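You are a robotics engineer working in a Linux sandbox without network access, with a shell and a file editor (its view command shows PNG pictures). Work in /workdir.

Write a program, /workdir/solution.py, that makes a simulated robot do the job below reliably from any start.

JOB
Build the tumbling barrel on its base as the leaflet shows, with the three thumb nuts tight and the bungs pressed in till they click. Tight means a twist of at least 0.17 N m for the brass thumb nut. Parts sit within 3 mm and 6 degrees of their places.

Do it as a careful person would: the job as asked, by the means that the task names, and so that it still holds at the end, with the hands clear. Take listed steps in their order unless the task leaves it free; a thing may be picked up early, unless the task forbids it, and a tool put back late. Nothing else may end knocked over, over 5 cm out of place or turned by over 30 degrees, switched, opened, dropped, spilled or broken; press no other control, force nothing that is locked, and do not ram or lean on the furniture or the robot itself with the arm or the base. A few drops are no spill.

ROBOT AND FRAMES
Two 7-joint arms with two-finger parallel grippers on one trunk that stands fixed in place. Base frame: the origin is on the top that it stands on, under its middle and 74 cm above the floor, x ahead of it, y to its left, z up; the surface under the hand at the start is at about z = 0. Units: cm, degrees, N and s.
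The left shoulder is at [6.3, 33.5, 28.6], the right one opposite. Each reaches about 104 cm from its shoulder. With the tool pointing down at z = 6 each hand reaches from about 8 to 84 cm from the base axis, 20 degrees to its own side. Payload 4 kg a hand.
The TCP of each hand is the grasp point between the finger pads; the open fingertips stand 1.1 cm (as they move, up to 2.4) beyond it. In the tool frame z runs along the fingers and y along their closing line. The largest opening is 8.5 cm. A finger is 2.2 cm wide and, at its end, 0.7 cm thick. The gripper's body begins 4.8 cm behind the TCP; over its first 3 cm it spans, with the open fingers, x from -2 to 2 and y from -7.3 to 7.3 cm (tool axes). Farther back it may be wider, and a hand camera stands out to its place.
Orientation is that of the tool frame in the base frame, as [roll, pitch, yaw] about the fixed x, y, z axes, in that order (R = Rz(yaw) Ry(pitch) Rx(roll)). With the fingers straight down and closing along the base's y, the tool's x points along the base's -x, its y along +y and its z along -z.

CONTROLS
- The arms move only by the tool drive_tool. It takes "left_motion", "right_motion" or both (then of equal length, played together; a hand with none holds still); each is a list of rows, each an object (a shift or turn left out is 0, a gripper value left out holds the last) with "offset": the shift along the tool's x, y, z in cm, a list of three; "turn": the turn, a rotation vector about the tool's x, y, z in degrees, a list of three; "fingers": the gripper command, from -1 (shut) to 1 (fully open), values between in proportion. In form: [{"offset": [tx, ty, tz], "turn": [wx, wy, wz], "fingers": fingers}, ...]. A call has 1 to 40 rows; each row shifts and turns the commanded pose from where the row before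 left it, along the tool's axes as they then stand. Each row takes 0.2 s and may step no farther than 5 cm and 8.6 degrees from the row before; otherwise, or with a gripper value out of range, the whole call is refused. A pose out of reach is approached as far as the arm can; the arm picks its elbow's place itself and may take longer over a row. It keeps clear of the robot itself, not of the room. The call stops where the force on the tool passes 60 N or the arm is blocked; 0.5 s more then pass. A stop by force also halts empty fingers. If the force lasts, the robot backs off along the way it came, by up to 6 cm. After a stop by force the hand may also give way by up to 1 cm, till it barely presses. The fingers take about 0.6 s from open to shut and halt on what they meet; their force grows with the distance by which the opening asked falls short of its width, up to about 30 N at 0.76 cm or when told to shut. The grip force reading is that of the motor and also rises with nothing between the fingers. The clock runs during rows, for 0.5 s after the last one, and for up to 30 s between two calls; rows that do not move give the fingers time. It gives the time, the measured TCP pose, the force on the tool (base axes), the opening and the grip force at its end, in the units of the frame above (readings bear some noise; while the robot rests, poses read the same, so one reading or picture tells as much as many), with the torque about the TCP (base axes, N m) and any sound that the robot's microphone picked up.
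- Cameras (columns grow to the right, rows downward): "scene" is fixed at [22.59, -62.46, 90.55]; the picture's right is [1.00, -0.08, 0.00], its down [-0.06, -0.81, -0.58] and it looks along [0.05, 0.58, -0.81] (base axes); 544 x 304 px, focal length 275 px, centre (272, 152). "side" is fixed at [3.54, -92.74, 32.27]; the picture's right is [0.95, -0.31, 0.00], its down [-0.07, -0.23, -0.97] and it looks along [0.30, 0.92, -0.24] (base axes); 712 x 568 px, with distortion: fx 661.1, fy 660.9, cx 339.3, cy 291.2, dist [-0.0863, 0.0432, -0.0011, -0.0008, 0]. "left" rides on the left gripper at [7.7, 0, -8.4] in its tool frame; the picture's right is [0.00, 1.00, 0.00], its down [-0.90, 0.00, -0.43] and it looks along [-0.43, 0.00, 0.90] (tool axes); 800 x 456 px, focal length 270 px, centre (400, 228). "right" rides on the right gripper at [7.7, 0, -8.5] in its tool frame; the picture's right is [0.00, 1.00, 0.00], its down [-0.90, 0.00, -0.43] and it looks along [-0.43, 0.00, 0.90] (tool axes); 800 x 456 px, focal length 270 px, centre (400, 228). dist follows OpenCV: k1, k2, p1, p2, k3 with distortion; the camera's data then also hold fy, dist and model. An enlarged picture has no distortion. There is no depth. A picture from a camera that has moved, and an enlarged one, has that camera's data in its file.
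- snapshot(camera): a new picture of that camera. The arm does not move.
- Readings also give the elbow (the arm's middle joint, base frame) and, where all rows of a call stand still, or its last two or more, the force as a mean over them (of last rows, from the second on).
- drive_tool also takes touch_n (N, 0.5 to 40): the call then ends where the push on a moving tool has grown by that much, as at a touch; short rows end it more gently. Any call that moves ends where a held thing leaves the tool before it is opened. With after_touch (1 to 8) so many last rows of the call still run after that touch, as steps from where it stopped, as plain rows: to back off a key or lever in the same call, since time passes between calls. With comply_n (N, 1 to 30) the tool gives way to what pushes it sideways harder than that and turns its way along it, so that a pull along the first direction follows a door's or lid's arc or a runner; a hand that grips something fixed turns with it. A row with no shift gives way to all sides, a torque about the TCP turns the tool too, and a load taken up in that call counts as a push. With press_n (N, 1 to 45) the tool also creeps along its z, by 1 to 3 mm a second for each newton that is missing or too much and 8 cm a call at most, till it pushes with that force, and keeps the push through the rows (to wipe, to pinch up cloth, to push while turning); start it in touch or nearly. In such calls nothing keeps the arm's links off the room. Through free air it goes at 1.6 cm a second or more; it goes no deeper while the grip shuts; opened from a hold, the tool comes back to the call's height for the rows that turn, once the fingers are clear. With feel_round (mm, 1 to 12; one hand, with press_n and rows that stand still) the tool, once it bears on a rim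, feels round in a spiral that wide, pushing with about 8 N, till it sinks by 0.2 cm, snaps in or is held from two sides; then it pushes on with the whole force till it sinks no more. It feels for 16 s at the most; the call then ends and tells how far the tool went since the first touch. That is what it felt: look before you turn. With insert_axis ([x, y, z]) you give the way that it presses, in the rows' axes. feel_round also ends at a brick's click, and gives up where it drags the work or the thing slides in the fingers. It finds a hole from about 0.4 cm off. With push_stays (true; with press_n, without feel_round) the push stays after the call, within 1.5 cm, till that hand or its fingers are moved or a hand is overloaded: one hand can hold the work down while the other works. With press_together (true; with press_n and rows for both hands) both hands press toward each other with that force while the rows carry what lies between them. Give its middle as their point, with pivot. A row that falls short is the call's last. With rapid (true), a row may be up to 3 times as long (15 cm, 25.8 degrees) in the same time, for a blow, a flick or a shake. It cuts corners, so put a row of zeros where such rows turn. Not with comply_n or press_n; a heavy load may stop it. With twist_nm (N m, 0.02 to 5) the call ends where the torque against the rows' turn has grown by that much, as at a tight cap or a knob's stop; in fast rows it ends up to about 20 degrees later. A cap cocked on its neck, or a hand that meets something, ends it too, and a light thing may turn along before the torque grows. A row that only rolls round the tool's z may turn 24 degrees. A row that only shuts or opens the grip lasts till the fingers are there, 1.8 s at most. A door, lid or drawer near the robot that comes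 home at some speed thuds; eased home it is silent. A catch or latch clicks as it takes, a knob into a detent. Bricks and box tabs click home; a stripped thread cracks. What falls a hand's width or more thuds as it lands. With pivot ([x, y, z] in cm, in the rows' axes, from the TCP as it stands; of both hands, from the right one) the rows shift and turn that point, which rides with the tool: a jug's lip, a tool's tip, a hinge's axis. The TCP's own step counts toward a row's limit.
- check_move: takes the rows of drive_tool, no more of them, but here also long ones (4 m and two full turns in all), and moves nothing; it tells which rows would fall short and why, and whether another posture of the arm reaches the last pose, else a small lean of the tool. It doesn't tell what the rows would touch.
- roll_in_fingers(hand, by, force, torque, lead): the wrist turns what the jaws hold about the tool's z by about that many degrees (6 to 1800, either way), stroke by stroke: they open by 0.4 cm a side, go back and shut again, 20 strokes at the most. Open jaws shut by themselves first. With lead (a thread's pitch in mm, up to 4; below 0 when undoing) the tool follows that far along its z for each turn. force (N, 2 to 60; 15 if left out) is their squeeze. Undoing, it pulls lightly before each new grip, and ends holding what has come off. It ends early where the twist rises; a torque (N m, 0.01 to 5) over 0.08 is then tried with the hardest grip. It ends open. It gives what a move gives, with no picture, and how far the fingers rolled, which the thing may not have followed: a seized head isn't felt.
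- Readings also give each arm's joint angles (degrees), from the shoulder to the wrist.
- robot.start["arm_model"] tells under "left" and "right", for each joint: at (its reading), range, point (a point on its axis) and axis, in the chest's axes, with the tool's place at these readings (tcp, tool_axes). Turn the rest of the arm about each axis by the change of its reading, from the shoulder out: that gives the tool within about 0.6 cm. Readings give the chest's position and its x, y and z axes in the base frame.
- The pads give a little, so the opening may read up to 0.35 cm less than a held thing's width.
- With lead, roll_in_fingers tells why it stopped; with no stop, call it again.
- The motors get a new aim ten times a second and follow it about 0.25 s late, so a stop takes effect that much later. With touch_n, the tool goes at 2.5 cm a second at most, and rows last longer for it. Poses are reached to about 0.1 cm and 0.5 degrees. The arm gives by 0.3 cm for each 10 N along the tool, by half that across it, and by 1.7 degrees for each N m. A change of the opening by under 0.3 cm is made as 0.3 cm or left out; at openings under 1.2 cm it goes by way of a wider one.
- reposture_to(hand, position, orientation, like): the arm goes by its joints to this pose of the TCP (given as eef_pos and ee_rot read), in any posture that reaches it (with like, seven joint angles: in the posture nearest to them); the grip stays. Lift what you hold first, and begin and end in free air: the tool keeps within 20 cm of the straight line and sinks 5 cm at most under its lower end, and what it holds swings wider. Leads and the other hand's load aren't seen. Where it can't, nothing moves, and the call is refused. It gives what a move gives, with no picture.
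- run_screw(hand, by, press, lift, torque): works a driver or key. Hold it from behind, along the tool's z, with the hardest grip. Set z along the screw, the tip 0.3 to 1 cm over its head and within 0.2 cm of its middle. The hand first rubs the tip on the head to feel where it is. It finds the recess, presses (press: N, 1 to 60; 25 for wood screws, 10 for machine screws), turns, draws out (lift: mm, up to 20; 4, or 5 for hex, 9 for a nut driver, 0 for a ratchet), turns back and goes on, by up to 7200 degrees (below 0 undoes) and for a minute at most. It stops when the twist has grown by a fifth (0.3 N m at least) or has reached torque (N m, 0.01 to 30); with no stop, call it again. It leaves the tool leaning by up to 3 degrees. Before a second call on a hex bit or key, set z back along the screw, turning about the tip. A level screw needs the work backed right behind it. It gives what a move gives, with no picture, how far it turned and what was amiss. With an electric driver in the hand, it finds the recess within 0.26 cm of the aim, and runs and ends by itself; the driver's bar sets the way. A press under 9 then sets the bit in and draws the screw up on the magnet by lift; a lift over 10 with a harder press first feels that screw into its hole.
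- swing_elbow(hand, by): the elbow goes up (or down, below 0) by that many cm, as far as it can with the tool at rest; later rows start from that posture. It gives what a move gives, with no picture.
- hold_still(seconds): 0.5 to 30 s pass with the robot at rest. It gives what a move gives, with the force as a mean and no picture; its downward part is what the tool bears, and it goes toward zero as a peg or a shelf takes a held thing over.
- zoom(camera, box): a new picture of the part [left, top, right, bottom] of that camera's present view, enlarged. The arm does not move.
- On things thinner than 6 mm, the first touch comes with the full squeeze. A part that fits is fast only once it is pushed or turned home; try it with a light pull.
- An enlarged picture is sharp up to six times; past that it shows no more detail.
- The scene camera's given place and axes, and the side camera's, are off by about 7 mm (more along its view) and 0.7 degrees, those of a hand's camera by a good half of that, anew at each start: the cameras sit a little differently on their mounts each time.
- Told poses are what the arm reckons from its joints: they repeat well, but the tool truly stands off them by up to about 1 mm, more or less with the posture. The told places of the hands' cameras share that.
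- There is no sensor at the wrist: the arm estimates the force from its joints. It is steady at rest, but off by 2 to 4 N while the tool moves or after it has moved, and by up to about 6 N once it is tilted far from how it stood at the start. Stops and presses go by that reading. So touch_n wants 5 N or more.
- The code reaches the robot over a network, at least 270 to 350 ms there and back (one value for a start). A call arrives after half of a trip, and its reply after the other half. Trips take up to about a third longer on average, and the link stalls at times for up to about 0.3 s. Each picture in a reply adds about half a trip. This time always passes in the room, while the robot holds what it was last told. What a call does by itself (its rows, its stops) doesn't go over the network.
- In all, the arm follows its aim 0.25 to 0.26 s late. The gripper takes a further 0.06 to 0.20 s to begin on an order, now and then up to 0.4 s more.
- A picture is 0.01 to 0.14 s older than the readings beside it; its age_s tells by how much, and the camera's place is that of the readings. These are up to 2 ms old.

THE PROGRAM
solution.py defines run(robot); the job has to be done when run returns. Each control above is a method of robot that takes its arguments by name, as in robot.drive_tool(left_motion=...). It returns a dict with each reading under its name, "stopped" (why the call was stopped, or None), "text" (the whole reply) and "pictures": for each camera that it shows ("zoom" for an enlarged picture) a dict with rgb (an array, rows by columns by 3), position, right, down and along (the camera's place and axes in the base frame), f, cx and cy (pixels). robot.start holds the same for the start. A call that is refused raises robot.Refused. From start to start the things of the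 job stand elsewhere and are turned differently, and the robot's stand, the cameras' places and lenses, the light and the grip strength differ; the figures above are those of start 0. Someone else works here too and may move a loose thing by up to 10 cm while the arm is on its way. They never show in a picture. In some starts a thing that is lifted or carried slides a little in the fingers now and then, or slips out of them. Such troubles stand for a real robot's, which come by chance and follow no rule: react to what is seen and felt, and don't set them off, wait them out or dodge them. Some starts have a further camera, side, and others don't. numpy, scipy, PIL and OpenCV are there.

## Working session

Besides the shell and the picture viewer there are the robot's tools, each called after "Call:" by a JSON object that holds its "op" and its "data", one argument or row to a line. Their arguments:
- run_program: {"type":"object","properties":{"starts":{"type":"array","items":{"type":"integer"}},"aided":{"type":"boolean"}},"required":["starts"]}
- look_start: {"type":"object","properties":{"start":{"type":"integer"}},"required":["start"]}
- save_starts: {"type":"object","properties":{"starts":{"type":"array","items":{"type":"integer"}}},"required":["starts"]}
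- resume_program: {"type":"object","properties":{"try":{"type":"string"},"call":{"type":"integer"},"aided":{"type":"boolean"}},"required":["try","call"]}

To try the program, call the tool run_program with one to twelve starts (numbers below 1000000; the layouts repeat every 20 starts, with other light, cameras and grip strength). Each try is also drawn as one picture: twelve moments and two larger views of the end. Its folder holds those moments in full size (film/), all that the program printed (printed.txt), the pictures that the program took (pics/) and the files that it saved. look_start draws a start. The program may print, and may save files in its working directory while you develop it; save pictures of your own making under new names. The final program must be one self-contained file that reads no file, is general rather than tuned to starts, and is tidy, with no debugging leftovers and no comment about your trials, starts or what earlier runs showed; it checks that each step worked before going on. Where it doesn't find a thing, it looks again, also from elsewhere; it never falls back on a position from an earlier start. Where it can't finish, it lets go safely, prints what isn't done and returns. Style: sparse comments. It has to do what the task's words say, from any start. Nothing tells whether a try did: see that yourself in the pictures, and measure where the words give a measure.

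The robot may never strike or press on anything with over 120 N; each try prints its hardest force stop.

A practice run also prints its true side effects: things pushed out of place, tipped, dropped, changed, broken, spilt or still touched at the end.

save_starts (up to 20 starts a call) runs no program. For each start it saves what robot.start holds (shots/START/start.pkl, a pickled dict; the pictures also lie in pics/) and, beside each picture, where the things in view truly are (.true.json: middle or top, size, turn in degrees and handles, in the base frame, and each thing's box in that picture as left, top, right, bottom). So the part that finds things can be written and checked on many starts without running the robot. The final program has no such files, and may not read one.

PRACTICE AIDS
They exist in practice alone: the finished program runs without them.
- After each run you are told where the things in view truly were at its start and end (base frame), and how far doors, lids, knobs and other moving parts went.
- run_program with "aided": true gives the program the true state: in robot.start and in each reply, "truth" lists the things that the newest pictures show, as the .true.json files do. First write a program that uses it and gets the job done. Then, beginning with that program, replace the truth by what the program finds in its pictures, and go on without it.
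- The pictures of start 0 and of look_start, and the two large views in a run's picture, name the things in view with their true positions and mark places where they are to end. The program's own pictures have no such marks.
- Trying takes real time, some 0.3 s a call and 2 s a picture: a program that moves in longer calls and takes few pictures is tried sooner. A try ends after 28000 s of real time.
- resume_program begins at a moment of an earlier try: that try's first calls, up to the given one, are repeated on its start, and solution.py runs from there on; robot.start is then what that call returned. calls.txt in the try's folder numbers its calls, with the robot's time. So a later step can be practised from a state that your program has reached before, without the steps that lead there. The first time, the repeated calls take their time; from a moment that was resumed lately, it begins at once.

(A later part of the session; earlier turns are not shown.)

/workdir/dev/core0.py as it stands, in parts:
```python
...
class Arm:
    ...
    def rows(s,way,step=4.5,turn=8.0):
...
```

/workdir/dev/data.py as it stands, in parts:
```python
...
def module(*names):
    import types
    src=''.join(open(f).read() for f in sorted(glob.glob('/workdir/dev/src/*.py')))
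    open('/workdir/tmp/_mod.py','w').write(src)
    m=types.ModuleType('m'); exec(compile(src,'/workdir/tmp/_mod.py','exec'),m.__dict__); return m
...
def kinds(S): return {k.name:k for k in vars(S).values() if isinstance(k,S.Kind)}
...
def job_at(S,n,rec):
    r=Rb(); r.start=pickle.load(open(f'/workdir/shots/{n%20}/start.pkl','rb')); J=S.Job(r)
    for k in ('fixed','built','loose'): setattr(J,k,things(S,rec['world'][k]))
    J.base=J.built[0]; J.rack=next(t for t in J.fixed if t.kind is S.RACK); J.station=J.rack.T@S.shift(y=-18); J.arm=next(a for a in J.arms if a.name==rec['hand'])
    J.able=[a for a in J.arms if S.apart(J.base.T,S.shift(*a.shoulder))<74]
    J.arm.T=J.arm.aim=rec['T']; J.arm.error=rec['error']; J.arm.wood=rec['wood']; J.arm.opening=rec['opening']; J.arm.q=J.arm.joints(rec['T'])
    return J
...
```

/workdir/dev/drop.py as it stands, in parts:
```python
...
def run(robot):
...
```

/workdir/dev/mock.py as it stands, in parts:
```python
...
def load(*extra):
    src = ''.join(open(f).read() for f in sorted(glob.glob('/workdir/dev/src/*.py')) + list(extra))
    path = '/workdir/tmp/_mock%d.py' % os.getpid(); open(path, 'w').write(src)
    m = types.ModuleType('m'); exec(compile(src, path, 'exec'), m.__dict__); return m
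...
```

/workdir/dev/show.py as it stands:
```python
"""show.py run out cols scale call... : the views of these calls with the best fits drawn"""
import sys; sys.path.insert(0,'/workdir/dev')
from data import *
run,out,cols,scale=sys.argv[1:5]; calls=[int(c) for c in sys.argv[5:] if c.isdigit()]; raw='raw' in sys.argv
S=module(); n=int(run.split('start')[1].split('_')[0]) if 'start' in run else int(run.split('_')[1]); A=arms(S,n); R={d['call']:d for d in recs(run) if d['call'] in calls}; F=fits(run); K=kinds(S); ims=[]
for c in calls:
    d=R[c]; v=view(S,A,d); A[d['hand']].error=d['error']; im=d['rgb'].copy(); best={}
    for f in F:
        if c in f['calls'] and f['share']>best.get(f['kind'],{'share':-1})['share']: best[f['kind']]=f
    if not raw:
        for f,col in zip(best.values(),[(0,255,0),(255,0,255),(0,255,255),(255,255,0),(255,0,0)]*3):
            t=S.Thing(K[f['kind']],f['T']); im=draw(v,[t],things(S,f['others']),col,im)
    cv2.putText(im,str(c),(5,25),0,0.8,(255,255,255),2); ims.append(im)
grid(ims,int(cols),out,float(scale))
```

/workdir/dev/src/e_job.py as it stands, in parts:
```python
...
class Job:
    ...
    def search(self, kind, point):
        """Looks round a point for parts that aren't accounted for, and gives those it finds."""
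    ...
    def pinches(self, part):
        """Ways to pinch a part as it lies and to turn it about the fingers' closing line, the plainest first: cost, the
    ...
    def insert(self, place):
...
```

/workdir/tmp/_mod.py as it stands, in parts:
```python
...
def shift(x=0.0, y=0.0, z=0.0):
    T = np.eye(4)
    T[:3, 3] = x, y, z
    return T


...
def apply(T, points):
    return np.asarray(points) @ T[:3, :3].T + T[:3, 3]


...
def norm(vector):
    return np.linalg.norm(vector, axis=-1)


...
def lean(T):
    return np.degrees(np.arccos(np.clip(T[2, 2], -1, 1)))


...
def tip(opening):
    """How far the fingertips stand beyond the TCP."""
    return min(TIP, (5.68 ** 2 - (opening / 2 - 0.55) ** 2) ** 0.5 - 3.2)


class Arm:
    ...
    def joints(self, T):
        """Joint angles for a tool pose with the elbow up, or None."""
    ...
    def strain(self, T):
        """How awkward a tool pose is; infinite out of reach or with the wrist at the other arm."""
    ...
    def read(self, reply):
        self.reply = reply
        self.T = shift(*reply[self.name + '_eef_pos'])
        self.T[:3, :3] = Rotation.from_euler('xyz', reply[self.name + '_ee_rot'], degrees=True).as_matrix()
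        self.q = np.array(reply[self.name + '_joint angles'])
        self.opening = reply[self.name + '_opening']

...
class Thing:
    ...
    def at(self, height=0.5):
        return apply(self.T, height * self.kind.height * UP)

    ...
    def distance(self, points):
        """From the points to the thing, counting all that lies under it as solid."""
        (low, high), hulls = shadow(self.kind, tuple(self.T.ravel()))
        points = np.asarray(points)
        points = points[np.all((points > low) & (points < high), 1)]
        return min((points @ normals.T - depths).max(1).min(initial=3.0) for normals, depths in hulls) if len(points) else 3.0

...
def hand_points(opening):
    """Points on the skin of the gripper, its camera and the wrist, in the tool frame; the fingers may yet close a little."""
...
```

```bash
cd /workdir; python3 dev/rep.py '034_start1[23][013-9]' | cut -c1-360
```

```text
## 034_start120 The barrel is built.
  0 axle 34 89 T(38,27,0,0) DROP !slip S x S T(33,3,0,0)
  7 stave 216 491 T(33,18,0,0) DROP !slip S T(14,20,0,90) !grip failed T(8,29,0,90) !grip failed T(15,21,0,90) !grip failed T(15,21,0,90) !slip S*2 noplan T(29,18,0,0)
  9 stave   noplan GAVE-UP:stave no stave is within reach [([37.1, 0.0, 5.8], 0), ([28.7,
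  12 tube 577 627 T(31,34,0,0) DROP !slip S*2 T(35,30,0,0)
  13 plate 628 668 T(23,-25,0,0) DROP !slip S T(28,-15,0,5)
  16 nut 754 1019 T(54,-25,-0,0) P T(51,-26,-0,2) !does not sin its place*2 T(38,-4,11,2) !slip S T(28,-6,11,0) !slip T(32,5,11,3) !slip S T(26,-6,11,2) !slip S T(26,-6,11,2) !slip S T(30,6,11,2) !arm was held up S T(39,-2,11,0) !slip x S ... lip T(26,-4,11,0) !slip S T(39,-4,11,0) !slip GAVE-UP:nut a nut could not be mounted [([42.9, -4.7, 12.4], 0)]
  17 bung 1020 1121 S T(44,-35,0,18) P T(51,-34,-0,0) DROP !slip S T(38,-1,11,0) !fingers met something T(38,-1,11,0) !fingers met something T(38,-1,11,1) !fingers met something T(38,-1,11,0) !base has moved
## 034_start121 The barrel is built.
  5 stave 143 202 T(42,-11,0,0) DROP !slip S T(48,-28,3,90) P T(48,-79,-0,0)
  13 plate 340 381 T(22,-56,0,0) DROP !slip S T(29,-50,0,0)
  14 nut 382 446 T(45,-45,0,33) P T(32,-60,-0,0) DROP !slip S T(44,-30,11,2)
  15 nut 447 497 T(39,-68,-0,1) !has moved x S T(37,-74,-0,2)
  17 bung 547 595 T(55,-71,-0,0) !slip S T(47,-40,-0,0)
  18 bung 596 773 T(39,-55,-0,2) DROP !slip S T(39,-70,1,113) P T(37,-71,1,113) P T(37,-72,1,114) P T(37,-71,1,113) P T(37,-71,1,114) P T(37,-71,1,113) P T(37,-72,1,113) P T(34,-71,-0,0)
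## 034_start123 The barrel is built.
  0 axle 33 238 T(38,17,0,0) DROP !slip S*11 x S*8 T(37,1,-0,0)
  4 stave 303 342 T(41,8,0,0) DROP !slip S noplan T(37,8,0,0)
  8 stave 404 421 T(21,8,0,0) DROP !slip S noplan*3 GAVE-UP:stave no stave is within reach [([19.8, -11.4, 1.0], 91), ([25
  9 stave   noplan*2 GAVE-UP:stave no stave is within reach [([19.8, -11.4, 1.0], 91), ([25
  10 tube 424 463 T(38,24,0,0) DROP !slip S noplan T(31,24,0,0)
  12 tube   noplan GAVE-UP:tube no tube is within reach [([24.2, -14.3, 5.8], 0), ([31.5,
  19 bung 672 1114 T(44,-12,-0,0) P T(59,-39,-0,1) DROP !slip S T(34,-29,1,114) P T(50,-39,1,114) P T(50,-39,1,114) P T(51,-39,1,114) P T(50,-40,1,114) P T(51,-39,1,114) P T(50,-39,1,114) P T(51,-39,1,114) P T(50,-40,1,114) P T(51,-38,1,11 ... 14) P T(51,-39,1,114) P T(50,-39,1,114) P GAVE-UP:bung a bung could not be mounted [([50.6, -38.1, 1.1], 113)]
## 034_start125 The barrel is built.
  1 vane 56 154 T(26,27,0,0) DROP !slip S T(53,5,0,85) P x S T(15,-10,0,90) P T(16,-10,-0,0)
  3 vane 176 274 T(31,27,0,0) DROP !slip S T(36,-17,0,84) P x S T(16,0,0,90) P T(32,-42,0,1)
  4 stave 275 356 T(46,18,0,0) DROP !slip S T(40,12,0,77) P T(55,-43,0,88) P T(56,-46,0,0)
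  9 stave 442 516 T(26,18,0,0) DROP !slip S T(22,28,0,90) P T(32,-42,-0,1)
  10 tube 517 818 T(29,34,0,0) DROP !slip S T(45,30,1,89) P T(6,-5,0,90) P x S x S x S*2 x S*3 x S*2 x S x S x S*5 x T(43,34,0,0)
  12 tube 837 1063 S x S x S x S*3 x S*2 x S x S x S*2 x S x S x S x S GAVE-UP:tube no tube is to be found [([16.5, -6.1, 5.0], 0), ([29.1, -
  13 plate 1065 1174 T(27,-23,0,0) DROP !slip S T(32,-15,0,5)
  17 bung 1268 1308 T(48,-22,0,0) DROP !slip S T(58,-26,-0,0)
  18 bung 1309 1744 T(41,-25,-0,0) DROP !slip S T(35,-22,1,115) P T(35,-17,1,114) P T(35,-17,1,114) P T(35,-17,1,114) P T(35,-17,1,114) P T(35,-17,1,114) P T(35,-18,1,114) P T(35,-17,1,114) P T(35,-17,1,114) P T(35,-17,1,114) P T(35,-18,1,1 ... ,1,114) P T(35,-17,1,114) P T(35,-18,1,114) P GAVE-UP:bung a bung could not be mounted [([49.7, 1.0, 1.2], 0)]
  19 bung 1745 2210 T(35,-18,1,114) P T(35,-18,1,114) P T(35,-18,1,114) P T(35,-18,1,114) P T(35,-17,1,114) P T(35,-17,1,114) P T(35,-17,1,114) P T(35,-17,1,114) P T(35,-18,1,114) P T(35,-18,1,114) P T(35,-17,1,114) P T(35,-17,1,114) P T(35 ... ,1,114) P T(35,-17,1,114) P T(35,-18,1,114) P GAVE-UP:bung a bung could not be mounted [([49.7, 1.0, 1.2], 0)]
## 034_start127 The barrel is built.
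  7 stave 182 266 T(34,-2,0,0) DROP !slip S T(17,-18,0,85) !slip S T(17,-18,0,84) P T(16,-18,-0,1)
## 034_start129 The barrel is built.
  2 vane 80 122 T(25,2,0,0) DROP !slip S noplan T(21,2,0,0)
  3 vane 123 202 T(31,7,1,80) P x S T(32,-74,1,90) P T(39,-75,-0,0)
  7 stave 265 349 T(29,-7,0,0) DROP !slip S T(16,-12,0,90) P T(60,17,0,87) P T(59,13,-0,0)
  11 tube 411 631 T(31,9,0,0) DROP !slip S x S x S x S x S*6 x S*6 T(24,9,0,0)
  12 tube 632 789 S x S*6 x S*5 x S*4 GAVE-UP:tube no tube is to be found [([24.1, -29.2, 5.8], 0), ([28.2, 
  15 nut 849 918 T(50,-47,-0,0) P T(51,5,-0,0) DROP !slip S T(51,5,-0,1)
## 034_start136 The barrel is built.
  0 axle 32 360 T(33,17,0,0) DROP !slip S T(34,-0,1,90) P x S*6 x S x S x S*7 x S*2 x S*3 x S*4 T(46,19,-0,0)
  3 vane 403 483 T(16,17,0,0) DROP !slip S T(11,1,1,90) P T(42,-56,1,90) P T(14,-60,-0,0)
  9 stave 586 652 T(16,7,0,0) DROP !slip S T(25,4,2,89) P T(50,19,-0,0)
  14 nut 734 910 T(25,-59,-0,0) !there is no clear way T(25,-59,-0,0) !there is no clear way T(25,-59,-0,1) !there is no clear way T(25,-59,-0,1) !there is no clear way T(25,-59,-0,1) !there is no clear way T(25,-59,-0,1) !there is no cl ... ear way T(25,-59,-0,0) !there is no clear way GAVE-UP:nut a nut could not be mounted [([14.2, -51.1, 0.8], 0)]
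  15 nut 911 1086 T(25,-59,-0,1) !there is no clear way T(25,-59,-0,0) !there is no clear way T(25,-59,-0,0) !there is no clear way T(25,-59,-0,0) !there is no clear way T(25,-59,-0,1) !there is no clear way T(25,-59,-0,1) !there is no cl ... ear way T(25,-59,-0,1) !there is no clear way GAVE-UP:nut a nut could not be mounted [([14.2, -51.1, 0.8], 0)]
  16 nut 1087 1261 T(25,-59,-0,1) !there is no clear way T(25,-59,-0,0) !there is no clear way T(25,-59,-0,1) !there is no clear way T(25,-59,-0,0) !there is no clear way T(25,-59,-0,0) !there is no clear way T(25,-59,-0,0) !there is no cl ... ear way T(25,-59,-0,1) !there is no clear way GAVE-UP:nut a nut could not be mounted [([14.2, -51.1, 0.8], 0)]
```

```bash
cd /workdir && awk '/===== mount plate/{f=1} f' runs/034_start136/log.txt | cut -c1-210 | sed -n '14,62p'
```

```text
> insert [ 0.  0. 10.] yaw 0.0 lean 0.0 cpu 345
  #720 1881 l drive 11  [26.09 -9.73 22.79] [-179.8   -9.8  -60. ] F [ 1.5  1.4 -0.9] op 3.4 q [73 20 11 99 -4 52 -2]  
    best [721] watch plate 0.65 [0.65 0.65 0.65] [ 26.25 -10.01  18.62] yaw 0.0 lean 0.5 moved [-0.01  0.03 -0.  ] ERR [ 0.06 -0.12  0.02] tilt 0
  watch off [-0.14 -0.02  8.62] rot [0.53 0.07 0.01]
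  #722 1884 l drive 8 {'touch_n': 10} [26.27 -9.73 19.51] [179.9 -10.4 -59.9] F [1.7 1.2 0. ] op 3.4 q [ 72  22  10 103  -4  46  -1]  
    best [723] watch plate 0.65 [0.65 0.65 0.65] [ 26.4  -10.    15.39] yaw 0.0 lean 0.1 moved [-0.01  0.03 -0.  ] ERR [ 0.   -0.1   0.09] tilt 1
  watch off [ 0.01 -0.02  5.39] rot [-0.08  0.01 -0.  ]
  #724 1889 l drive 13 {'touch_n': 10} [26.27 -9.74 14.25] [179.9 -10.5 -60. ] F [ 1.5 -0.1 -2.1] op 3.4 q [ 71  26   9 107  -5  36   0] ['stopped in row 13 (left hand): the force on the tool changed by as much
> settle [ 0.  0. 10.] yaw 0.0 lean 0.0 cpu 347
    best [725] watch plate 0.75 [0.75 0.74 0.76] [ 26.42 -10.03  10.09] yaw -0.0 lean 0.3 moved [-0.03  0.04 -0.01] ERR [ 0.03 -0.13  0.09] tilt 0
  watch off [ 0.03 -0.04  0.09] rot [ 0.24  0.24 -0.02]
  #726 1894 l drive 17 {'press_n': 12} [26.32 -9.82 14.23] [179.9 -10.9 -59.9] F [1.9 2.4 8.1] op 3.4 q [ 71  26   8 107  -5  36   0]  
    best [727] watch plate 0.72 [0.72 0.73 0.73] [ 26.49 -10.11  10.09] yaw -0.0 lean 0.2 moved [-0.03  0.06 -0.  ] ERR [-0.01 -0.11  0.09] tilt 0
  watch off [ 0.1  -0.13  0.09] rot [ 0.12  0.18 -0.04]
  #728 1897 l drive 1  [26.31 -9.83 14.25] [179.9 -10.9 -59.9] F [1.4 1.7 0.3] op 4.16 q [ 71  26   8 107  -5  36   0]  
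> check plate [ 0.  0. 10.] yaw 0.0 lean 0.0 cpu 348
  #729 1898 l drive 3  [26.26 -9.67 15.62] [-179.9  -10.2  -60. ] F [1.5 1.5 0.9] op 4.16 q [ 72  25   9 106  -5  39  -1]  
  #730 1899 l drive 1  [26.27 -9.69 17.7 ] [-179.9  -10.3  -60. ] F [1.7 1.  0. ] op 4.16 q [ 72  23   9 104  -4  43  -1]  
    fit [731] check plate 0.75 [ 26.47 -10.1   10.07] yaw 0.0 lean 0.3 moved [ 0.08 -0.12  0.07] ERR [-0.02 -0.11  0.07] tilt 0
  #732 1901 l drive 3  [26.25 -9.65 19.8 ] [-179.9  -10.3  -59.9] F [1.6 0.8 1.1] op 4.16 q [ 72  22   9 102  -4  46  -2]  
  #733 1902 l drive 1  [26.31 -9.69 21.44] [-179.9  -10.2  -59.9] F [1.8 1.3 0.6] op 4.16 q [ 72  20   9 100  -3  49  -2]  
===== mount nut [ 0.   8.5 11.6] yaw 90.0 lean 0.0 cpu 348
> examine nut [ 25.81 -59.53  -0.  ] yaw 0.0 lean 0.0 cpu 348
  #734 1907 l drive 13  [ 25.8  -53.6    6.86] [-179.8  -39.7  -90.1] F [1.4 2.8 0.8] op 8.52 q [71 73 -9 37 -6 32 24]  
  #735 1908 l drive 1  [ 25.83 -53.56   7.6 ] [179.8 -40.1 -89.9] F [0.6 1.5 0.4] op 8.52 q [71 72 -9 38 -7 32 24]  
  #737 1944 l drive 26  [ 25.84 -53.6    7.62] [179.9  40.   90.1] F [1.5 2.2 1.7] op 8.52 q [  84   74   39   39  -67   43 -134]  
    best [736, 738] examine nut 0.68 [0.7  0.68 0.68 0.39 0.43] [ 25.8  -59.75  -0.05] yaw -0.0 lean 0.0 moved [-0.   -0.21 -0.05] 
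  -> examine True cpu 497
> take nut [ 25.8  -59.75  -0.05] yaw 61.9 lean 0.0 right [ 0.   -0.    2.93] yaw -165.0 lean 180.0   cpu 497
!!! take Setback there is no clear way
  #740 1954 l drive 2  [ 25.77 -53.56   9.64] [179.9  40.1  90.1] F [2.1 1.4 0.9] op 8.52 q [  84   72   39   39  -66   44 -136]  
  #741 1955 l drive 3  [ 25.83 -53.5   22.03] [179.8  39.9  90.1] F [1.6 1.5 1.3] op 8.52 q [  82   67   43   28  -59   57 -148]  
  #742 1957 l drive 2  [ 25.84 -53.49  27.02] [179.8  40.   90.1] F [0.4 2.5 0.9] op 8.52 q [  79   67   44   16  -56   64 -155]  
  #743 1960 l repos 0  [ 25.81 -53.65  26.93] [179.8  40.1  89.8] F [1.8 0.7 1.1] op 8.52 q [  74   67    1   14  -13   62 -161]  
> examine nut [ 25.8  -59.75  -0.05] yaw 61.9 lean 0.0 cpu 503
  #744 1966 l drive 26  [ 25.85 -53.85   7.48] [179.9 -39.9 -90.1] F [-0.6  2.   1.5] op 8.52 q [ 67  75 -26  36  17  34  14]  
  #746 2003 l drive 26  [ 25.82 -53.86   7.39] [-179.8   40.1   90.3] F [1.4 2.1 1.4] op 8.52 q [  75   72    7   37  -29   34 -147]  
    best [745, 747] examine nut 0.74 [0.73 0.74 0.73 0.42 0.46] [ 25.79 -59.74  -0.02] yaw -0.0 lean 0.0 moved [-0.02  0.    0.04] 
  -> examine True cpu 661
> take nut [ 25.79 -59.74  -0.02] yaw 171.0 lean 0.0 right [-0.   -0.    2.93] yaw 105.0 lean 180.0   cpu 661
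!!! take Setback there is no clear way
  #749 2013 l drive 2  [ 25.72 -53.83   9.49] [-179.9   40.1   90.2] F [ 1.4  2.  -0.5] op 8.52 q [  76   71    8   37  -28   36 -148]  
  #750 2014 l drive 3  [ 25.79 -53.73  21.92] [-180.    39.9   90.2] F [ 0.9  1.6 -0.1] op 8.52 q [  76   65   12   26  -26   52 -156]  
> examine nut [ 25.79 -59.74  -0.02] yaw 171.0 lean 0.0 cpu 668
  #751 2021 l drive 26  [ 25.82 -53.82   7.62] [179.9 -40.  -90.1] F [2.2 0.5 0.5] op 8.52 q [ 68  74 -19  36   8  33  18]  
  #753 2059 l drive 26  [ 25.76 -53.82   7.49] [-180.    40.1   89.9] F [0.7 3.4 1.3] op 8.52 q [  77   72   12   37  -36   36 -144]  
    best [752, 754] examine nut 0.76 [0.76 0.72 0.69 0.39 0.46] [ 25.77 -59.73  -0.03] yaw 171.1 lean 0.7 moved [-0.02  0.01 -0.02] 
  -> examine True cpu 809
> take nut [ 25.77 -59.73  -0.03] yaw -7.6 lean 0.7 right [ 0.   -0.    2.93] yaw -120.0 lean 180.0   cpu 809
```

```bash
cd /workdir && awk '/===== mount vane/{f=1} f' runs/034_start132/log.txt | grep -v '^  #' | cut -c1-190 | head -64
```

```text
===== mount vane [2.81 1.62 0.8 ] yaw 30.0 lean 0.0 cpu 18
> take vane [35.45 17.44  0.57] yaw 90.1 lean 0.0 left [-0.   -0.    8.43] yaw 180.0 lean 180.0   cpu 18
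    best [54] take vane 0.74 [0.74 0.76] [35.47 17.39  0.56] yaw 90.1 lean 0.1 moved [ 0.02 -0.04 -0.  ] ERR [-0.04 -0.1  -0.04] tilt 0
    best [56] take vane 0.69 [0.69 0.85] [35.45 17.43  0.56] yaw 90.0 lean 0.1 moved [-0.02  0.03 -0.  ] ERR [-0.05 -0.07 -0.04] tilt 0
> insert [2.81 1.62 0.8 ] yaw 30.0 lean 0.0 cpu 18
DROPPED vane row 19 of 21
!!! insert Setback it slipped out of the fingers
> search vane [39.76 -8.04  4.  ] cpu 19
    best [61, 63, 65, 67] search vane 0.57 [0.56 0.57 0.56 0.56 0.56 0.55 0.23] [39.47 -7.01  2.52] yaw 10.3 lean 90.2 moved [-0.06 -0.05  0.02] ERR [-0.05  0.07 -0.  ] tilt 90
> examine vane [39.47 -7.01  2.52] yaw 10.3 lean 90.2 cpu 35
    best [69, 71] examine vane 0.65 [0.65 0.65 0.  ] [39.49 -7.04  2.38] yaw 10.1 lean 89.9 moved [ 0.02 -0.04 -0.14] ERR [-0.05  0.03 -0.11] tilt 90
    best [69, 71, 73] examine vane 0.61 [0.61 0.61 0.  ] [39.49 -7.05  2.37] yaw 10.1 lean 89.6 moved [ 0.02 -0.05 -0.15] ERR [-0.05  0.02 -0.09] tilt 90
    best [69, 71, 73, 75] examine vane 0.57 [0.57 0.57 0.  ] [39.5  -7.05  2.43] yaw 10.0 lean 90.0 moved [ 0.03 -0.04 -0.09] ERR [-0.05  0.03 -0.07] tilt 90
  -> examine True cpu 39
> restage vane [39.5  -7.05  2.43] yaw 10.0 lean 90.0 [39.26 -8.43  0.8 ] yaw 30.2 lean 0.0 cpu 39
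  -> restage False cpu 47
> take vane [26.45 17.42  0.57] yaw 90.1 lean 0.0 left [-0.37 -0.    8.55] yaw 180.0 lean 165.0   cpu 47
    best [78] take vane 0.76 [0.76 0.88] [26.45 17.51  0.57] yaw 90.1 lean 0.1 moved [ 0.    0.09 -0.  ] ERR [-0.06  0.02 -0.03] tilt 0
    best [80] take vane 0.79 [0.79 0.83] [26.46 17.53  0.56] yaw 90.0 lean 0.1 moved [ 0.01  0.02 -0.01] ERR [-0.04  0.05 -0.04] tilt 0
> insert [2.81 1.62 0.8 ] yaw 30.0 lean 0.0 cpu 47
    best [84] watch vane 0.80 [0.8 0.8 0.8] [39.98 -8.03 19.05] yaw -149.6 lean 0.3 moved [0.05 0.04 0.02] ERR [-0.04 -0.04 -0.05] tilt 0
    best [84] watch base 0.58 [0.58 0.59] [ 36.43 -10.09  -0.01] yaw 0.1 lean 0.0 moved [-0.03 -0.04 -0.01] 
  watch off [ 0.75  0.43 18.25] rot [ 0.12 -0.26  0.32]
    best [86] watch vane 0.77 [0.77 0.64 0.77] [39.91 -8.13  5.16] yaw -150.0 lean 0.2 moved [0.04 0.03 0.01] ERR [-0.1  -0.04 -0.04] tilt 0
    best [86] watch base 0.65 [0.65 0.65] [ 36.47 -10.07   0.  ] yaw 0.1 lean 0.0 moved [0.04 0.02 0.  ] 
  watch off [0.65 0.31 4.36] rot [ 0.04 -0.18 -0.16]
    best [88] watch vane 0.81 [0.81 0.5  0.8 ] [39.24 -8.42  2.77] yaw -150.1 lean 0.4 moved [0.04 0.03 0.01] ERR [-0.03 -0.   -0.03] tilt 1
    best [88] watch base 0.64 [0.64 0.63] [ 36.48 -10.04   0.  ] yaw 0.2 lean 0.0 moved [0.01 0.02 0.  ] 
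  watch off [-0.04 -0.01  1.97] rot [-0.21  0.38 -0.29]
> settle [2.81 1.62 0.8 ] yaw -150.0 lean 0.0 cpu 50
    best [90] watch vane 0.80 [0.8  0.8  0.73] [39.31 -8.45  2.69] yaw -149.6 lean 0.3 moved [0.04 0.03 0.01] ERR [-0.12 -0.06 -0.01] tilt 0
    best [90] watch base 0.64 [0.64 0.63] [ 36.48 -10.04   0.01] yaw 0.2 lean 0.0 moved [-0.    0.01  0.01] 
  watch off [ 0.03 -0.04  1.89] rot [ 0.16 -0.29  0.21]
    best [91] watch vane 0.79 [0.79 0.6  0.79] [39.31 -8.44  2.7 ] yaw -149.6 lean 0.3 moved [0.04 0.04 0.01] ERR [-0.11 -0.05 -0.  ] tilt 0
    best [91] watch base 0.62 [0.62 0.62] [ 36.46 -10.03   0.01] yaw 0.3 lean 0.0 moved [-0.02  0.    0.01] 
  watch off [ 0.06 -0.04  1.9 ] rot [ 0.13 -0.28  0.16]
    best [93] watch vane 0.80 [0.8 0.8 0.7] [39.26 -8.33  2.74] yaw -149.6 lean 0.3 moved [0.04 0.03 0.01] ERR [-0.07 -0.03 -0.06] tilt 0
    best [93] watch base 0.64 [0.64 0.64] [ 36.49 -10.05   0.01] yaw 0.2 lean 0.0 moved [ 0.03 -0.02  0.01] 
  watch off [-0.03  0.09  1.94] rot [ 0.09 -0.3   0.22]
> settle [2.81 1.62 0.8 ] yaw -150.0 lean 0.0 cpu 52
    best [95] watch vane 0.78 [0.78 0.5  0.78] [39.31 -8.56  2.7 ] yaw -150.1 lean 0.3 moved [0.03 0.04 0.01] ERR [-0.06 -0.05  0.  ] tilt 1
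    best [95] watch base 0.62 [0.62 0.62] [ 36.46 -10.04   0.  ] yaw 0.3 lean 0.0 moved [-0.02  0.01  0.  ] 
  watch off [ 0.05 -0.15  1.9 ] rot [-0.14  0.3  -0.34]
    best [96] watch vane 0.77 [0.77 0.59 0.77] [39.31 -8.58  2.7 ] yaw -150.1 lean 0.3 moved [0.04 0.03 0.01] ERR [-0.07 -0.06  0.  ] tilt 1
    best [96] watch base 0.62 [0.62 0.62] [ 36.45 -10.05   0.01] yaw 0.2 lean 0.0 moved [-0.01 -0.01  0.01] 
  watch off [ 0.05 -0.15  1.9 ] rot [-0.15  0.26 -0.29]
    best [98] watch vane 0.79 [0.79 0.6  0.79] [39.19 -8.27  2.8 ] yaw -149.6 lean 0.2 moved [0.04 0.02 0.01] ERR [-0.1   0.01 -0.  ] tilt 0
    best [98] watch base 0.63 [0.63 0.63] [ 36.46 -10.04   0.01] yaw 0.2 lean 0.0 moved [0.01 0.01 0.01] 
  watch off [-0.07  0.14  2.  ] rot [0.21 0.13 0.2 ]
> settle [2.81 1.62 0.8 ] yaw -150.0 lean 0.0 cpu 54
    best [100] watch vane 0.80 [0.8  0.8  0.72] [39.4  -8.38  2.68] yaw -149.6 lean 0.3 moved [0.04 0.04 0.01] ERR [-0.1  -0.   -0.02] tilt 0
    best [100] watch base 0.65 [0.65 0.65] [ 36.47 -10.04   0.01] yaw 0.2 lean 0.0 moved [0.   0.   0.01] 
  watch off [0.13 0.03 1.88] rot [0.31 0.09 0.21]
    best [101] watch vane 0.81 [0.81 0.61 0.82] [39.4  -8.38  2.68] yaw -149.6 lean 0.3 moved [0.04 0.03 0.01] ERR [-0.1  -0.01 -0.02] tilt 0
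    best [101] watch base 0.64 [0.64 0.65] [ 36.46 -10.04   0.  ] yaw 0.2 lean 0.0 moved [-0. -0.  0.] 
  watch off [0.13 0.03 1.88] rot [0.27 0.09 0.19]
    best [103] watch vane 0.79 [0.79 0.74 0.74] [39.29 -8.41  2.84] yaw -150.1 lean 0.5 moved [0.03 0.02 0.01] ERR [-0.12  0.02 -0.06] tilt 0
    best [103] watch base 0.63 [0.63 0.63] [ 36.47 -10.02   0.01] yaw 0.3 lean 0.0 moved [0.   0.02 0.01] 
  watch off [ 0.03 -0.02  2.04] rot [-0.41 -0.21 -0.38]
> settle [2.81 1.62 0.8 ] yaw -150.0 lean 0.0 cpu 55
    best [105] watch vane 0.78 [0.78 0.78 0.79] [39.14 -8.48  2.69] yaw -149.7 lean 0.3 moved [0.04 0.03 0.01] ERR [-0.07 -0.   -0.01] tilt 0
    best [105] watch base 0.62 [0.62 0.61] [ 36.46 -10.03   0.01] yaw 0.3 lean 0.0 moved [-0.01 -0.01  0.01] 
  watch off [-0.11 -0.08  1.89] rot [ 0.23 -0.11  0.04]
    best [106] watch vane 0.79 [0.79 0.57 0.8 ] [39.15 -8.48  2.69] yaw -149.7 lean 0.2 moved [0.04 0.03 0.01] ERR [-0.06 -0.   -0.01] tilt 0
```

```bash
cd /workdir && cat >> dev/data.py <<'EOF'
def some(run,calls):
    """Only the views of these calls."""
    out={}
    with open(glob.glob('/workdir/runs/'+run)[0]+'/views.pkl','rb') as f:
        while len(out)<len(set(calls)):
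            try: d=pickle.load(f)
            except EOFError: break
            if d['call'] in calls: d['rgb']=cv2.imdecode(d['png'],1)[:,:,::-1].copy(); out[d['call']]=d
    return out
EOF
cat > tmp/a3.py <<'EOF'
import sys; sys.path.insert(0,'/workdir/dev')
from data import *
S=module(); rec=some('034_start136',[738])[738]; J=job_at(S,136,rec); arm=J.arm
print(arm.name,arm.aim[:3,3],arm.strain(arm.aim))
pts=S.hand_points(8.5)
for h in (8,16,22,28,34):
  for b in (0,-7,-14):
    way=arm.way(arm.home,h,b); st=[arm.strain(P) for P in way]
    bad=[i for i,s in enumerate(st) if s==np.inf]
    path=np.concatenate([S.apply(P,pts) for P in way])
    print(h,b,len(way),bad,[(t.kind.name,round(t.distance(path),1)) for t in J.things if t.distance(path)<0.2], arm.joints(way[bad[0]]) if bad else '', way[bad[0]][:3,3] if bad else '')
EOF
python3 tmp/a3.py
```

```text
left [ 25.84 -53.6    7.62] 4.259739011082177
8 0 49 [] [('leaflet', np.float64(-5.1)), ('wall', np.float64(-11.1)), ('next bench', np.float64(-3.4))]  
8 -7 50 [] [('leaflet', np.float64(-4.8)), ('wall', np.float64(-6.7)), ('next bench', np.float64(-2.9))]  
8 -14 51 [] [('leaflet', np.float64(-4.5)), ('wall', np.float64(-0.3)), ('next bench', np.float64(-2.5))]  
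16 0 48 [] [('leaflet', np.float64(-3.0)), ('wall', np.float64(-11.1)), ('next bench', np.float64(-1.2))]  
16 -7 50 [] [('leaflet', np.float64(-2.8)), ('wall', np.float64(-6.7)), ('next bench', np.float64(-0.9))]  
16 -14 51 [] [('leaflet', np.float64(-2.2)), ('wall', np.float64(-0.3)), ('next bench', np.float64(-0.7))]  
22 0 48 [] [('leaflet', np.float64(-1.4)), ('wall', np.float64(-11.1))]  
22 -7 49 [] [('leaflet', np.float64(-1.3)), ('wall', np.float64(-6.7))]  
22 -14 51 [] [('leaflet', np.float64(-0.7)), ('wall', np.float64(-0.3))]  
28 0 48 [0] [('leaflet', np.float64(0.1)), ('wall', np.float64(-11.1))] [  73.52   67.99    0.      8.49  -11.42   65.1  -162.45] [ 25.84 -53.6   28.  ]
28 -7 49 [0] [('leaflet', np.float64(0.2)), ('wall', np.float64(-6.7))] [  73.52   67.99    0.      8.49  -11.42   65.1  -162.45] [ 25.84 -53.6   28.  ]
28 -14 51 [0] [('wall', np.float64(-0.3))] [  73.52   67.99    0.      8.49  -11.42   65.1  -162.45] [ 25.84 -53.6   28.  ]
34 0 48 [0, 1, 2, 3, 4, 5] [('wall', np.float64(-11.1))] None [ 25.84 -53.6   34.  ]
34 -7 49 [0, 1, 2] [('wall', np.float64(-6.7))] None [ 25.84 -53.6   34.  ]
34 -14 51 [0, 1] [('wall', np.float64(-0.3))] None [ 25.84 -53.6   34.  ]
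```

```bash
cd /workdir && cat dev/q2.py; python3 dev/show.py 034_start132 a.png 2 0.7 69 73 raw
```

```text
"""offline test of regrip on the states at which restage was called: q2.py runs [only failed]"""
import sys,time,re; sys.path.insert(0,'/workdir/dev')
from data import *
S=module(); K=kinds(S)
def state(run,call,R=None):
    n=int(run.split('start')[1]); R=R or {d['call']:d for d in recs(run)}; J=job_at(S,n,R[call])
    J.fixed=J.fixed[:5]+[S.Thing(S.STRIP,J.station),S.Thing(S.WALL,J.station),*(S.Thing(S.NEXT_BENCH,J.station@S.shift(y=y)) for y in (80,-100))]
    return J
if __name__=='__main__':
  for path in sorted(sum((glob.glob('/workdir/runs/'+g) for g in sys.argv[1].split(',')),[])):
    run=path.split('/')[-1]; L=open(path+'/log.txt').read().split('\n'); R={d['call']:d for d in recs(run)}; call=0; seen=set()
    for i,l in enumerate(L):
        if m:=re.match(r'    best \[(.*?)\] examine',l): call=int(m[1].split(',')[-1])+1
        if (m:=re.match(r'> restage (\w+) \[(.*?)\].*\] yaw',l)) and l.count('yaw')==2 and m[2] not in seen and call in R:
            seen.add(m[2]); failed='False' in L[i+1]
            if len(sys.argv)>2 and not failed: continue
            J=state(run,call,R); p=np.array(m[2].split(),float); part=min(J.loose,key=lambda t:S.norm(t.T[:3,3]-p)); t0=time.time()
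            plan=J.regrip(part,J.spots(part)); t1=time.time()
            def show(plan):
                T=part.T@plan[1]; return '%s pitch %.0f slant %.0f w %.1f op %.1f'%(plan[0].name,180-S.lean(T),np.degrees(np.arcsin(T[2,1])),*plan[2:])
            print(run,call,m[1],part.at(),'lean %.0f'%S.lean(part.T),'old',not failed,'new',show(plan) if plan else [(b.kind.name,b.at().round().tolist()) for b in J.blockers(part)],'t %.0f %.0f'%(t1-t0,time.time()-t1),flush=True)
```

View /workdir/tmp/a.png

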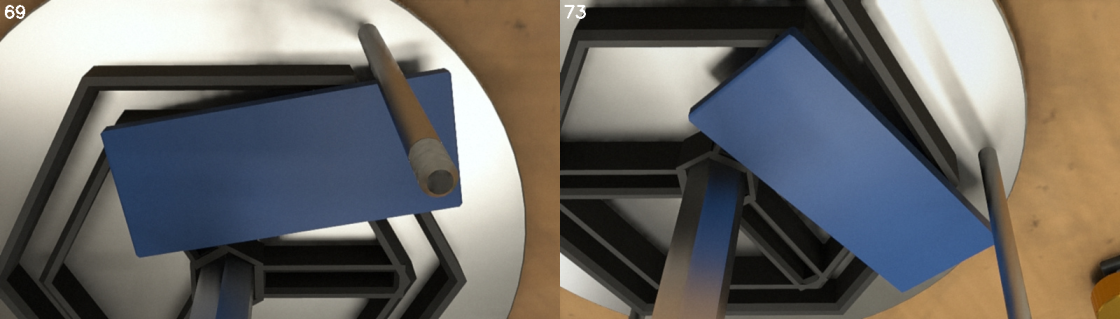

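```bash
cd /workdir && cat > dev/q3.py <<'EOF'
"""q3.py run call x y: why a part has no pinch"""
import sys,time,re,collections; sys.path.insert(0,'/workdir/dev')
from data import *
S=module(); K=kinds(S)
def state(run,call,xy):
    n=int(run.split('start')[1]); J=job_at(S,n,some(run,[call])[call])
    return J,min(J.loose,key=lambda t:S.norm(t.at()[:2]-xy))
if __name__=='__main__':
    J,part=state(sys.argv[1],int(sys.argv[2]),np.array(sys.argv[3:5],float)); kind=part.kind
    print(kind.name,part.at()-J.base.T[:3,3],'z axis',part.T[:3,2],'y axis',part.T[:3,1]); rows=[]
    for (cost,F,width,give,rest),arm,station in S.product(J.pinches(part),J.able,kind.stations):
        F=part.T@S.shift(z=station)@F
        for depth in (1.2,.8,.55,.33,.18,0):
            T=S.shift(z=abs(F[2,2])+0.8*abs(F[2,0])-depth)@F@S.shift(z=1-S.tip(width)); opening=min(round(width+1.1+max(depth,0.8)*give/22,1),S.WIDE)
            pts=S.apply(T,S.hand_points(opening))
            if pts[:,2].min()<0.03 or arm.strain(T)==np.inf: continue
            d=sorted((round(t.distance(pts),2),t.kind.name) for t in J.things)
            rows.append((d[0][0],arm.name,width,'pitch %.0f'%(180-S.lean(T)),'st %.1f'%station,depth,[(float(a),b) for a,b in d[:3]]))
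    for r in sorted(rows,key=lambda r:-r[0])[:6]: print(*r[1:])
    print(len(rows))
EOF
python3 dev/q3.py 034_start132 76 39.5 -7; grep -n "examine True" -B1 runs/034_start123/log.txt | grep "best" | cut -c1-200 | sed -n 1,8p
```

```text
vane [ 3.89 -1.82  2.43] z axis [ 0.17 -0.98  0.  ] y axis [0. 0. 1.]
right 4.0 pitch 60 st 4.9 0.33 [(-0.18, 'base'), (0.3, 'axle'), (0.55, 'vane')]
right 4.0 pitch 60 st 4.9 0.18 [(-0.18, 'base'), (0.3, 'axle'), (0.55, 'vane')]
right 4.0 pitch 60 st 4.9 0 [(-0.18, 'base'), (0.3, 'axle'), (0.55, 'vane')]
right 4.0 pitch 60 st 4.9 0.33 [(-0.18, 'base'), (0.3, 'axle'), (0.55, 'vane')]
right 4.0 pitch 60 st 4.9 0.18 [(-0.18, 'base'), (0.3, 'axle'), (0.55, 'vane')]
right 4.0 pitch 60 st 4.9 0 [(-0.18, 'base'), (0.3, 'axle'), (0.55, 'vane')]
1416
181-    best [215, 217] examine axle 0.74 [0.74 0.73 0.74] [37.07  1.17 13.93] yaw -167.0 lean 179.8 moved [-0.02  0.07 -0.01] ERR [-0.02 -0.05 -0.07] tilt 0
341-    best [319, 321] examine stave 0.77 [0.77 0.77 0.77] [ 45.09 -11.06   0.17] yaw 179.8 lean 89.2 moved [-0.05  0.04 -0.22] ERR [ 0.41 -0.06 -0.17] tilt 90
502-    best [420, 422] examine stave 0.62 [0.62 0.64 0.61] [ 18.14 -16.15   0.72] yaw -18.9 lean 88.2 moved [-0.01 -0.   -0.07] ERR [-0.06 -0.02 -0.12] tilt 91
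540-    best [440, 442] examine tube 0.82 [0.82 0.82 0.82] [24.62  2.36  0.7 ] yaw -96.1 lean 90.0 moved [ 0.01  0.04 -0.04] ERR [-0.01  0.03  0.  ] tilt 90
613-    best [483, 485] examine plate 0.66 [0.66 0.66 0.4  0.38 0.38 0.41 0.65] [ 22.86 -32.95   0.03] yaw -7.6 lean 0.1 moved [-0.65 -0.46  0.03] ERR [-0.04  0.05  0.03] tilt 0
650-    best [511, 513] examine nut 0.71 [0.28 0.41 0.71 0.32 0.31] [ 39.83 -32.73   0.19] yaw 0.2 lean 19.8 moved [-0.69  0.94  0.19] ERR [-0.03  0.08 -0.01] tilt 19
673-    best [530, 532] examine nut 0.74 [0.75 0.74 0.74 0.37 0.4 ] [ 51.73 -47.88  -0.05] yaw -0.0 lean 0.0 moved [-0.04  0.06 -0.14] ERR [ 0.03  0.02 -0.1 ] tilt 0
711-    best [560, 562] examine nut 0.76 [0.76 0.6  0.63 0.39 0.41] [ 55.14 -41.24  -0.07] yaw 0.0 lean 1.8 moved [-0.14 -0.35 -0.07] 
```

```bash
cd /workdir && python3 dev/q3.py 034_start123 323 45 -6; python3 dev/q3.py 034_start123 423 19.8 -11.4;  python3 dev/q3.py 034_start123 443 29.6 1.8; python3 dev/show.py 034_start123 a.png 3 0.6 319 420 440 321 422 442 raw
```

```text
stave [-11.77  -1.42   0.88] z axis [0.32 0.95 0.03] y axis [ 0.12 -0.01 -0.99]
left 6.7 pitch 7 st 1.3 0 [(0.44, 'base'), (0.53, 'stave'), (1.51, 'stave')]
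left 6.7 pitch 7 st 1.3 0 [(0.44, 'base'), (0.53, 'stave'), (1.51, 'stave')]
left 6.7 pitch 7 st 1.3 0.18 [(0.32, 'base'), (0.45, 'stave'), (1.51, 'stave')]
left 6.7 pitch 7 st 1.3 0.18 [(0.32, 'base'), (0.45, 'stave'), (1.51, 'stave')]
right 6.7 pitch 29 st 1.3 0.18 [(-0.29, 'base'), (-0.28, 'stave'), (0.43, 'stave')]
right 6.7 pitch 29 st 1.3 0 [(-0.29, 'base'), (-0.28, 'stave'), (0.5, 'stave')]
246
tube [-1.92 11.83  0.7 ] z axis [-0.99  0.11  0.  ] y axis [-0.11 -0.99  0.  ]
left 1.4 pitch 33 st 6.8 0.18 [(0.18, 'rack'), (0.19, 'tube'), (0.44, 'base')]
left 1.4 pitch 33 st 6.8 0 [(0.18, 'rack'), (0.19, 'tube'), (0.44, 'base')]
left 1.4 pitch 33 st 6.8 0.18 [(0.18, 'rack'), (0.19, 'tube'), (0.44, 'base')]
left 1.4 pitch 33 st 6.8 0 [(0.18, 'rack'), (0.19, 'tube'), (0.44, 'base')]
left 1.4 pitch 33 st 6.8 0.18 [(0.18, 'rack'), (0.19, 'tube'), (0.44, 'base')]
left 1.4 pitch 33 st 6.8 0 [(0.18, 'rack'), (0.19, 'tube'), (0.44, 'base')]
2076Traceback (most recent call last):
  File "/workdir/dev/q3.py", line 9, in <module>
    J,part=state(sys.argv[1],int(sys.argv[2]),np.array(sys.argv[3:5],float)); kind=part.kind
           ~~~~~^^^^^^^^^^^^^^^^^^^^^^^^^^^^^^^^^^^^^^^^^^^^^^^^^^^^^^^^^^^^
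  File "/workdir/dev/q3.py", line 6, in state
    n=int(run.split('start')[1]); J=job_at(S,n,some(run,[call])[call])
                                               ~~~~~~~~~~~~~~~~^^^^^^
KeyError: 323
```

View /workdir/tmp/a.png

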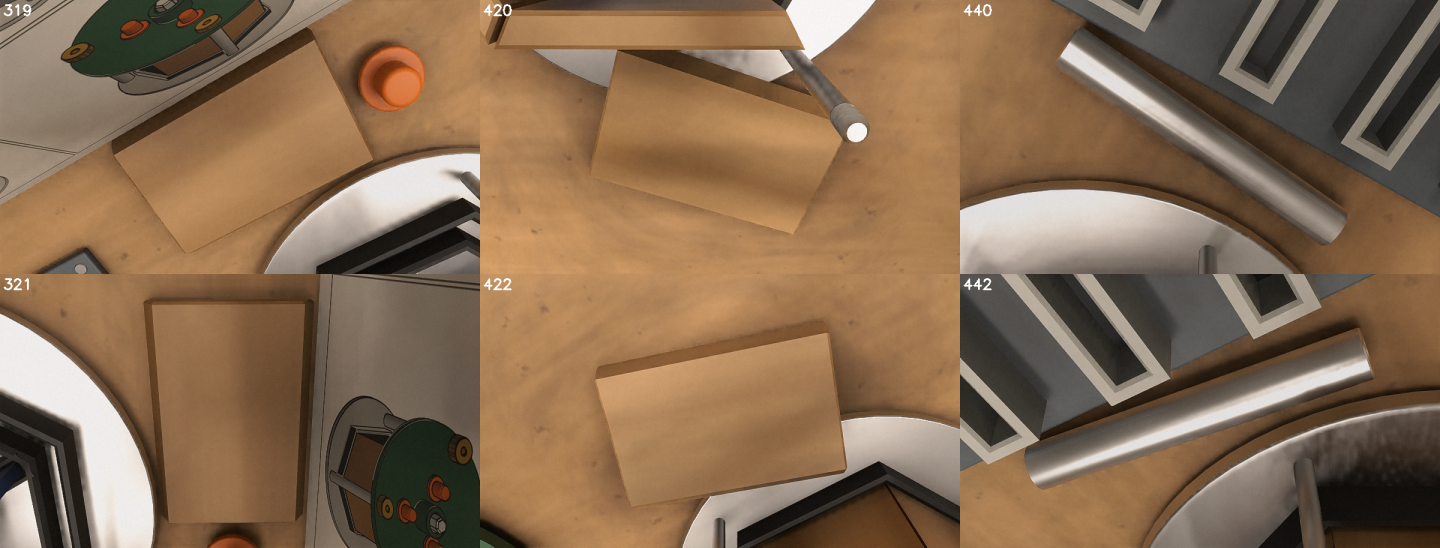

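```bash
cd /workdir && python3 - <<'EOF'
import glob,re,collections,pickle
drops=collections.Counter(); carries=collections.Counter(); seen=set()
for run in sorted(glob.glob('runs/0*_start*')):
    no=int(run[5:8]); st=int(run.split('start')[1])
    if no<14: continue
    try: L=open(run+'/log.txt').read()
    except FileNotFoundError: continue
    ev=[]
    for m in L.split('===== mount ')[1:]:
        k=m.split()[0]
        first=m.split('DROPPED')[0]
        if '> take' in first: carries[k]+=1
        s=re.search(r'^!!! (\w+) Setback (.*(slip|left).*)$',first,re.M)
        if s and first[:s.start()].count('> take')==1:
            ev.append((k,s[1])); drops[k]+=1
    if ev: print(run[5:],ev)
print(drops,carries)
EOF
```

```text
024_start60 [('stave', 'insert')]
030_start60 [('bung', 'insert')]
030_start72 [('stave', 'insert')]
030_start76 [('vane', 'insert')]
032_start86 [('stave', 'insert'), ('bung', 'insert')]
034_start121 [('bung', 'insert')]
034_start132 [('stave', 'insert')]
Counter({'stave': 4, 'bung': 3, 'vane': 1}) Counter({'stave': 255, 'vane': 145, 'tube': 118, 'nut': 105, 'bung': 98, 'axle': 51, 'plate': 40})
```

```bash
cd /workdir && for d in runs/01[4-9]_* runs/02*; do n=$(grep -c -i "left the tool\|slipped" $d/printed.txt $d/log.txt 2>/dev/null | tr '\n' ' ' | sed 's#runs/[^/]*/##g'); case "$n" in *:[1-9]*) echo "$d $n: $(grep -i -h "slipped\|dropped\|lost\|fell" $d/printed.txt | head -3 | cut -c1-60| tr '\n' '|')";; esac; done; head -c 600 runs/016_start43/printed.txt; ls runs/016_start43
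```

```text
runs/016_start43 printed.txt:0 log.txt:2 : 
runs/016_start48 printed.txt:0 log.txt:2 : 
runs/017_start43 printed.txt:0 log.txt:1 : 
runs/017_start48 printed.txt:0 log.txt:1 : 
runs/017_start52 printed.txt:0 log.txt:1 : 
runs/017_start53 printed.txt:0 log.txt:1 : 
runs/019_start0 printed.txt:0 log.txt:2 : 
runs/024_start60 printed.txt:1 log.txt:2 : stave: it slipped out of the fingers|
trouble vane True True 0.49
short vane 1.42
trouble vane True True 0.49
trouble stave False True 0.0
short stave 0.94
trouble stave True True 0.8
short stave 0.39
trouble tube False True 0.0
calls.txt
film
film.png
log.txt
pics
printed.txt
solution.py
views.pkl
```

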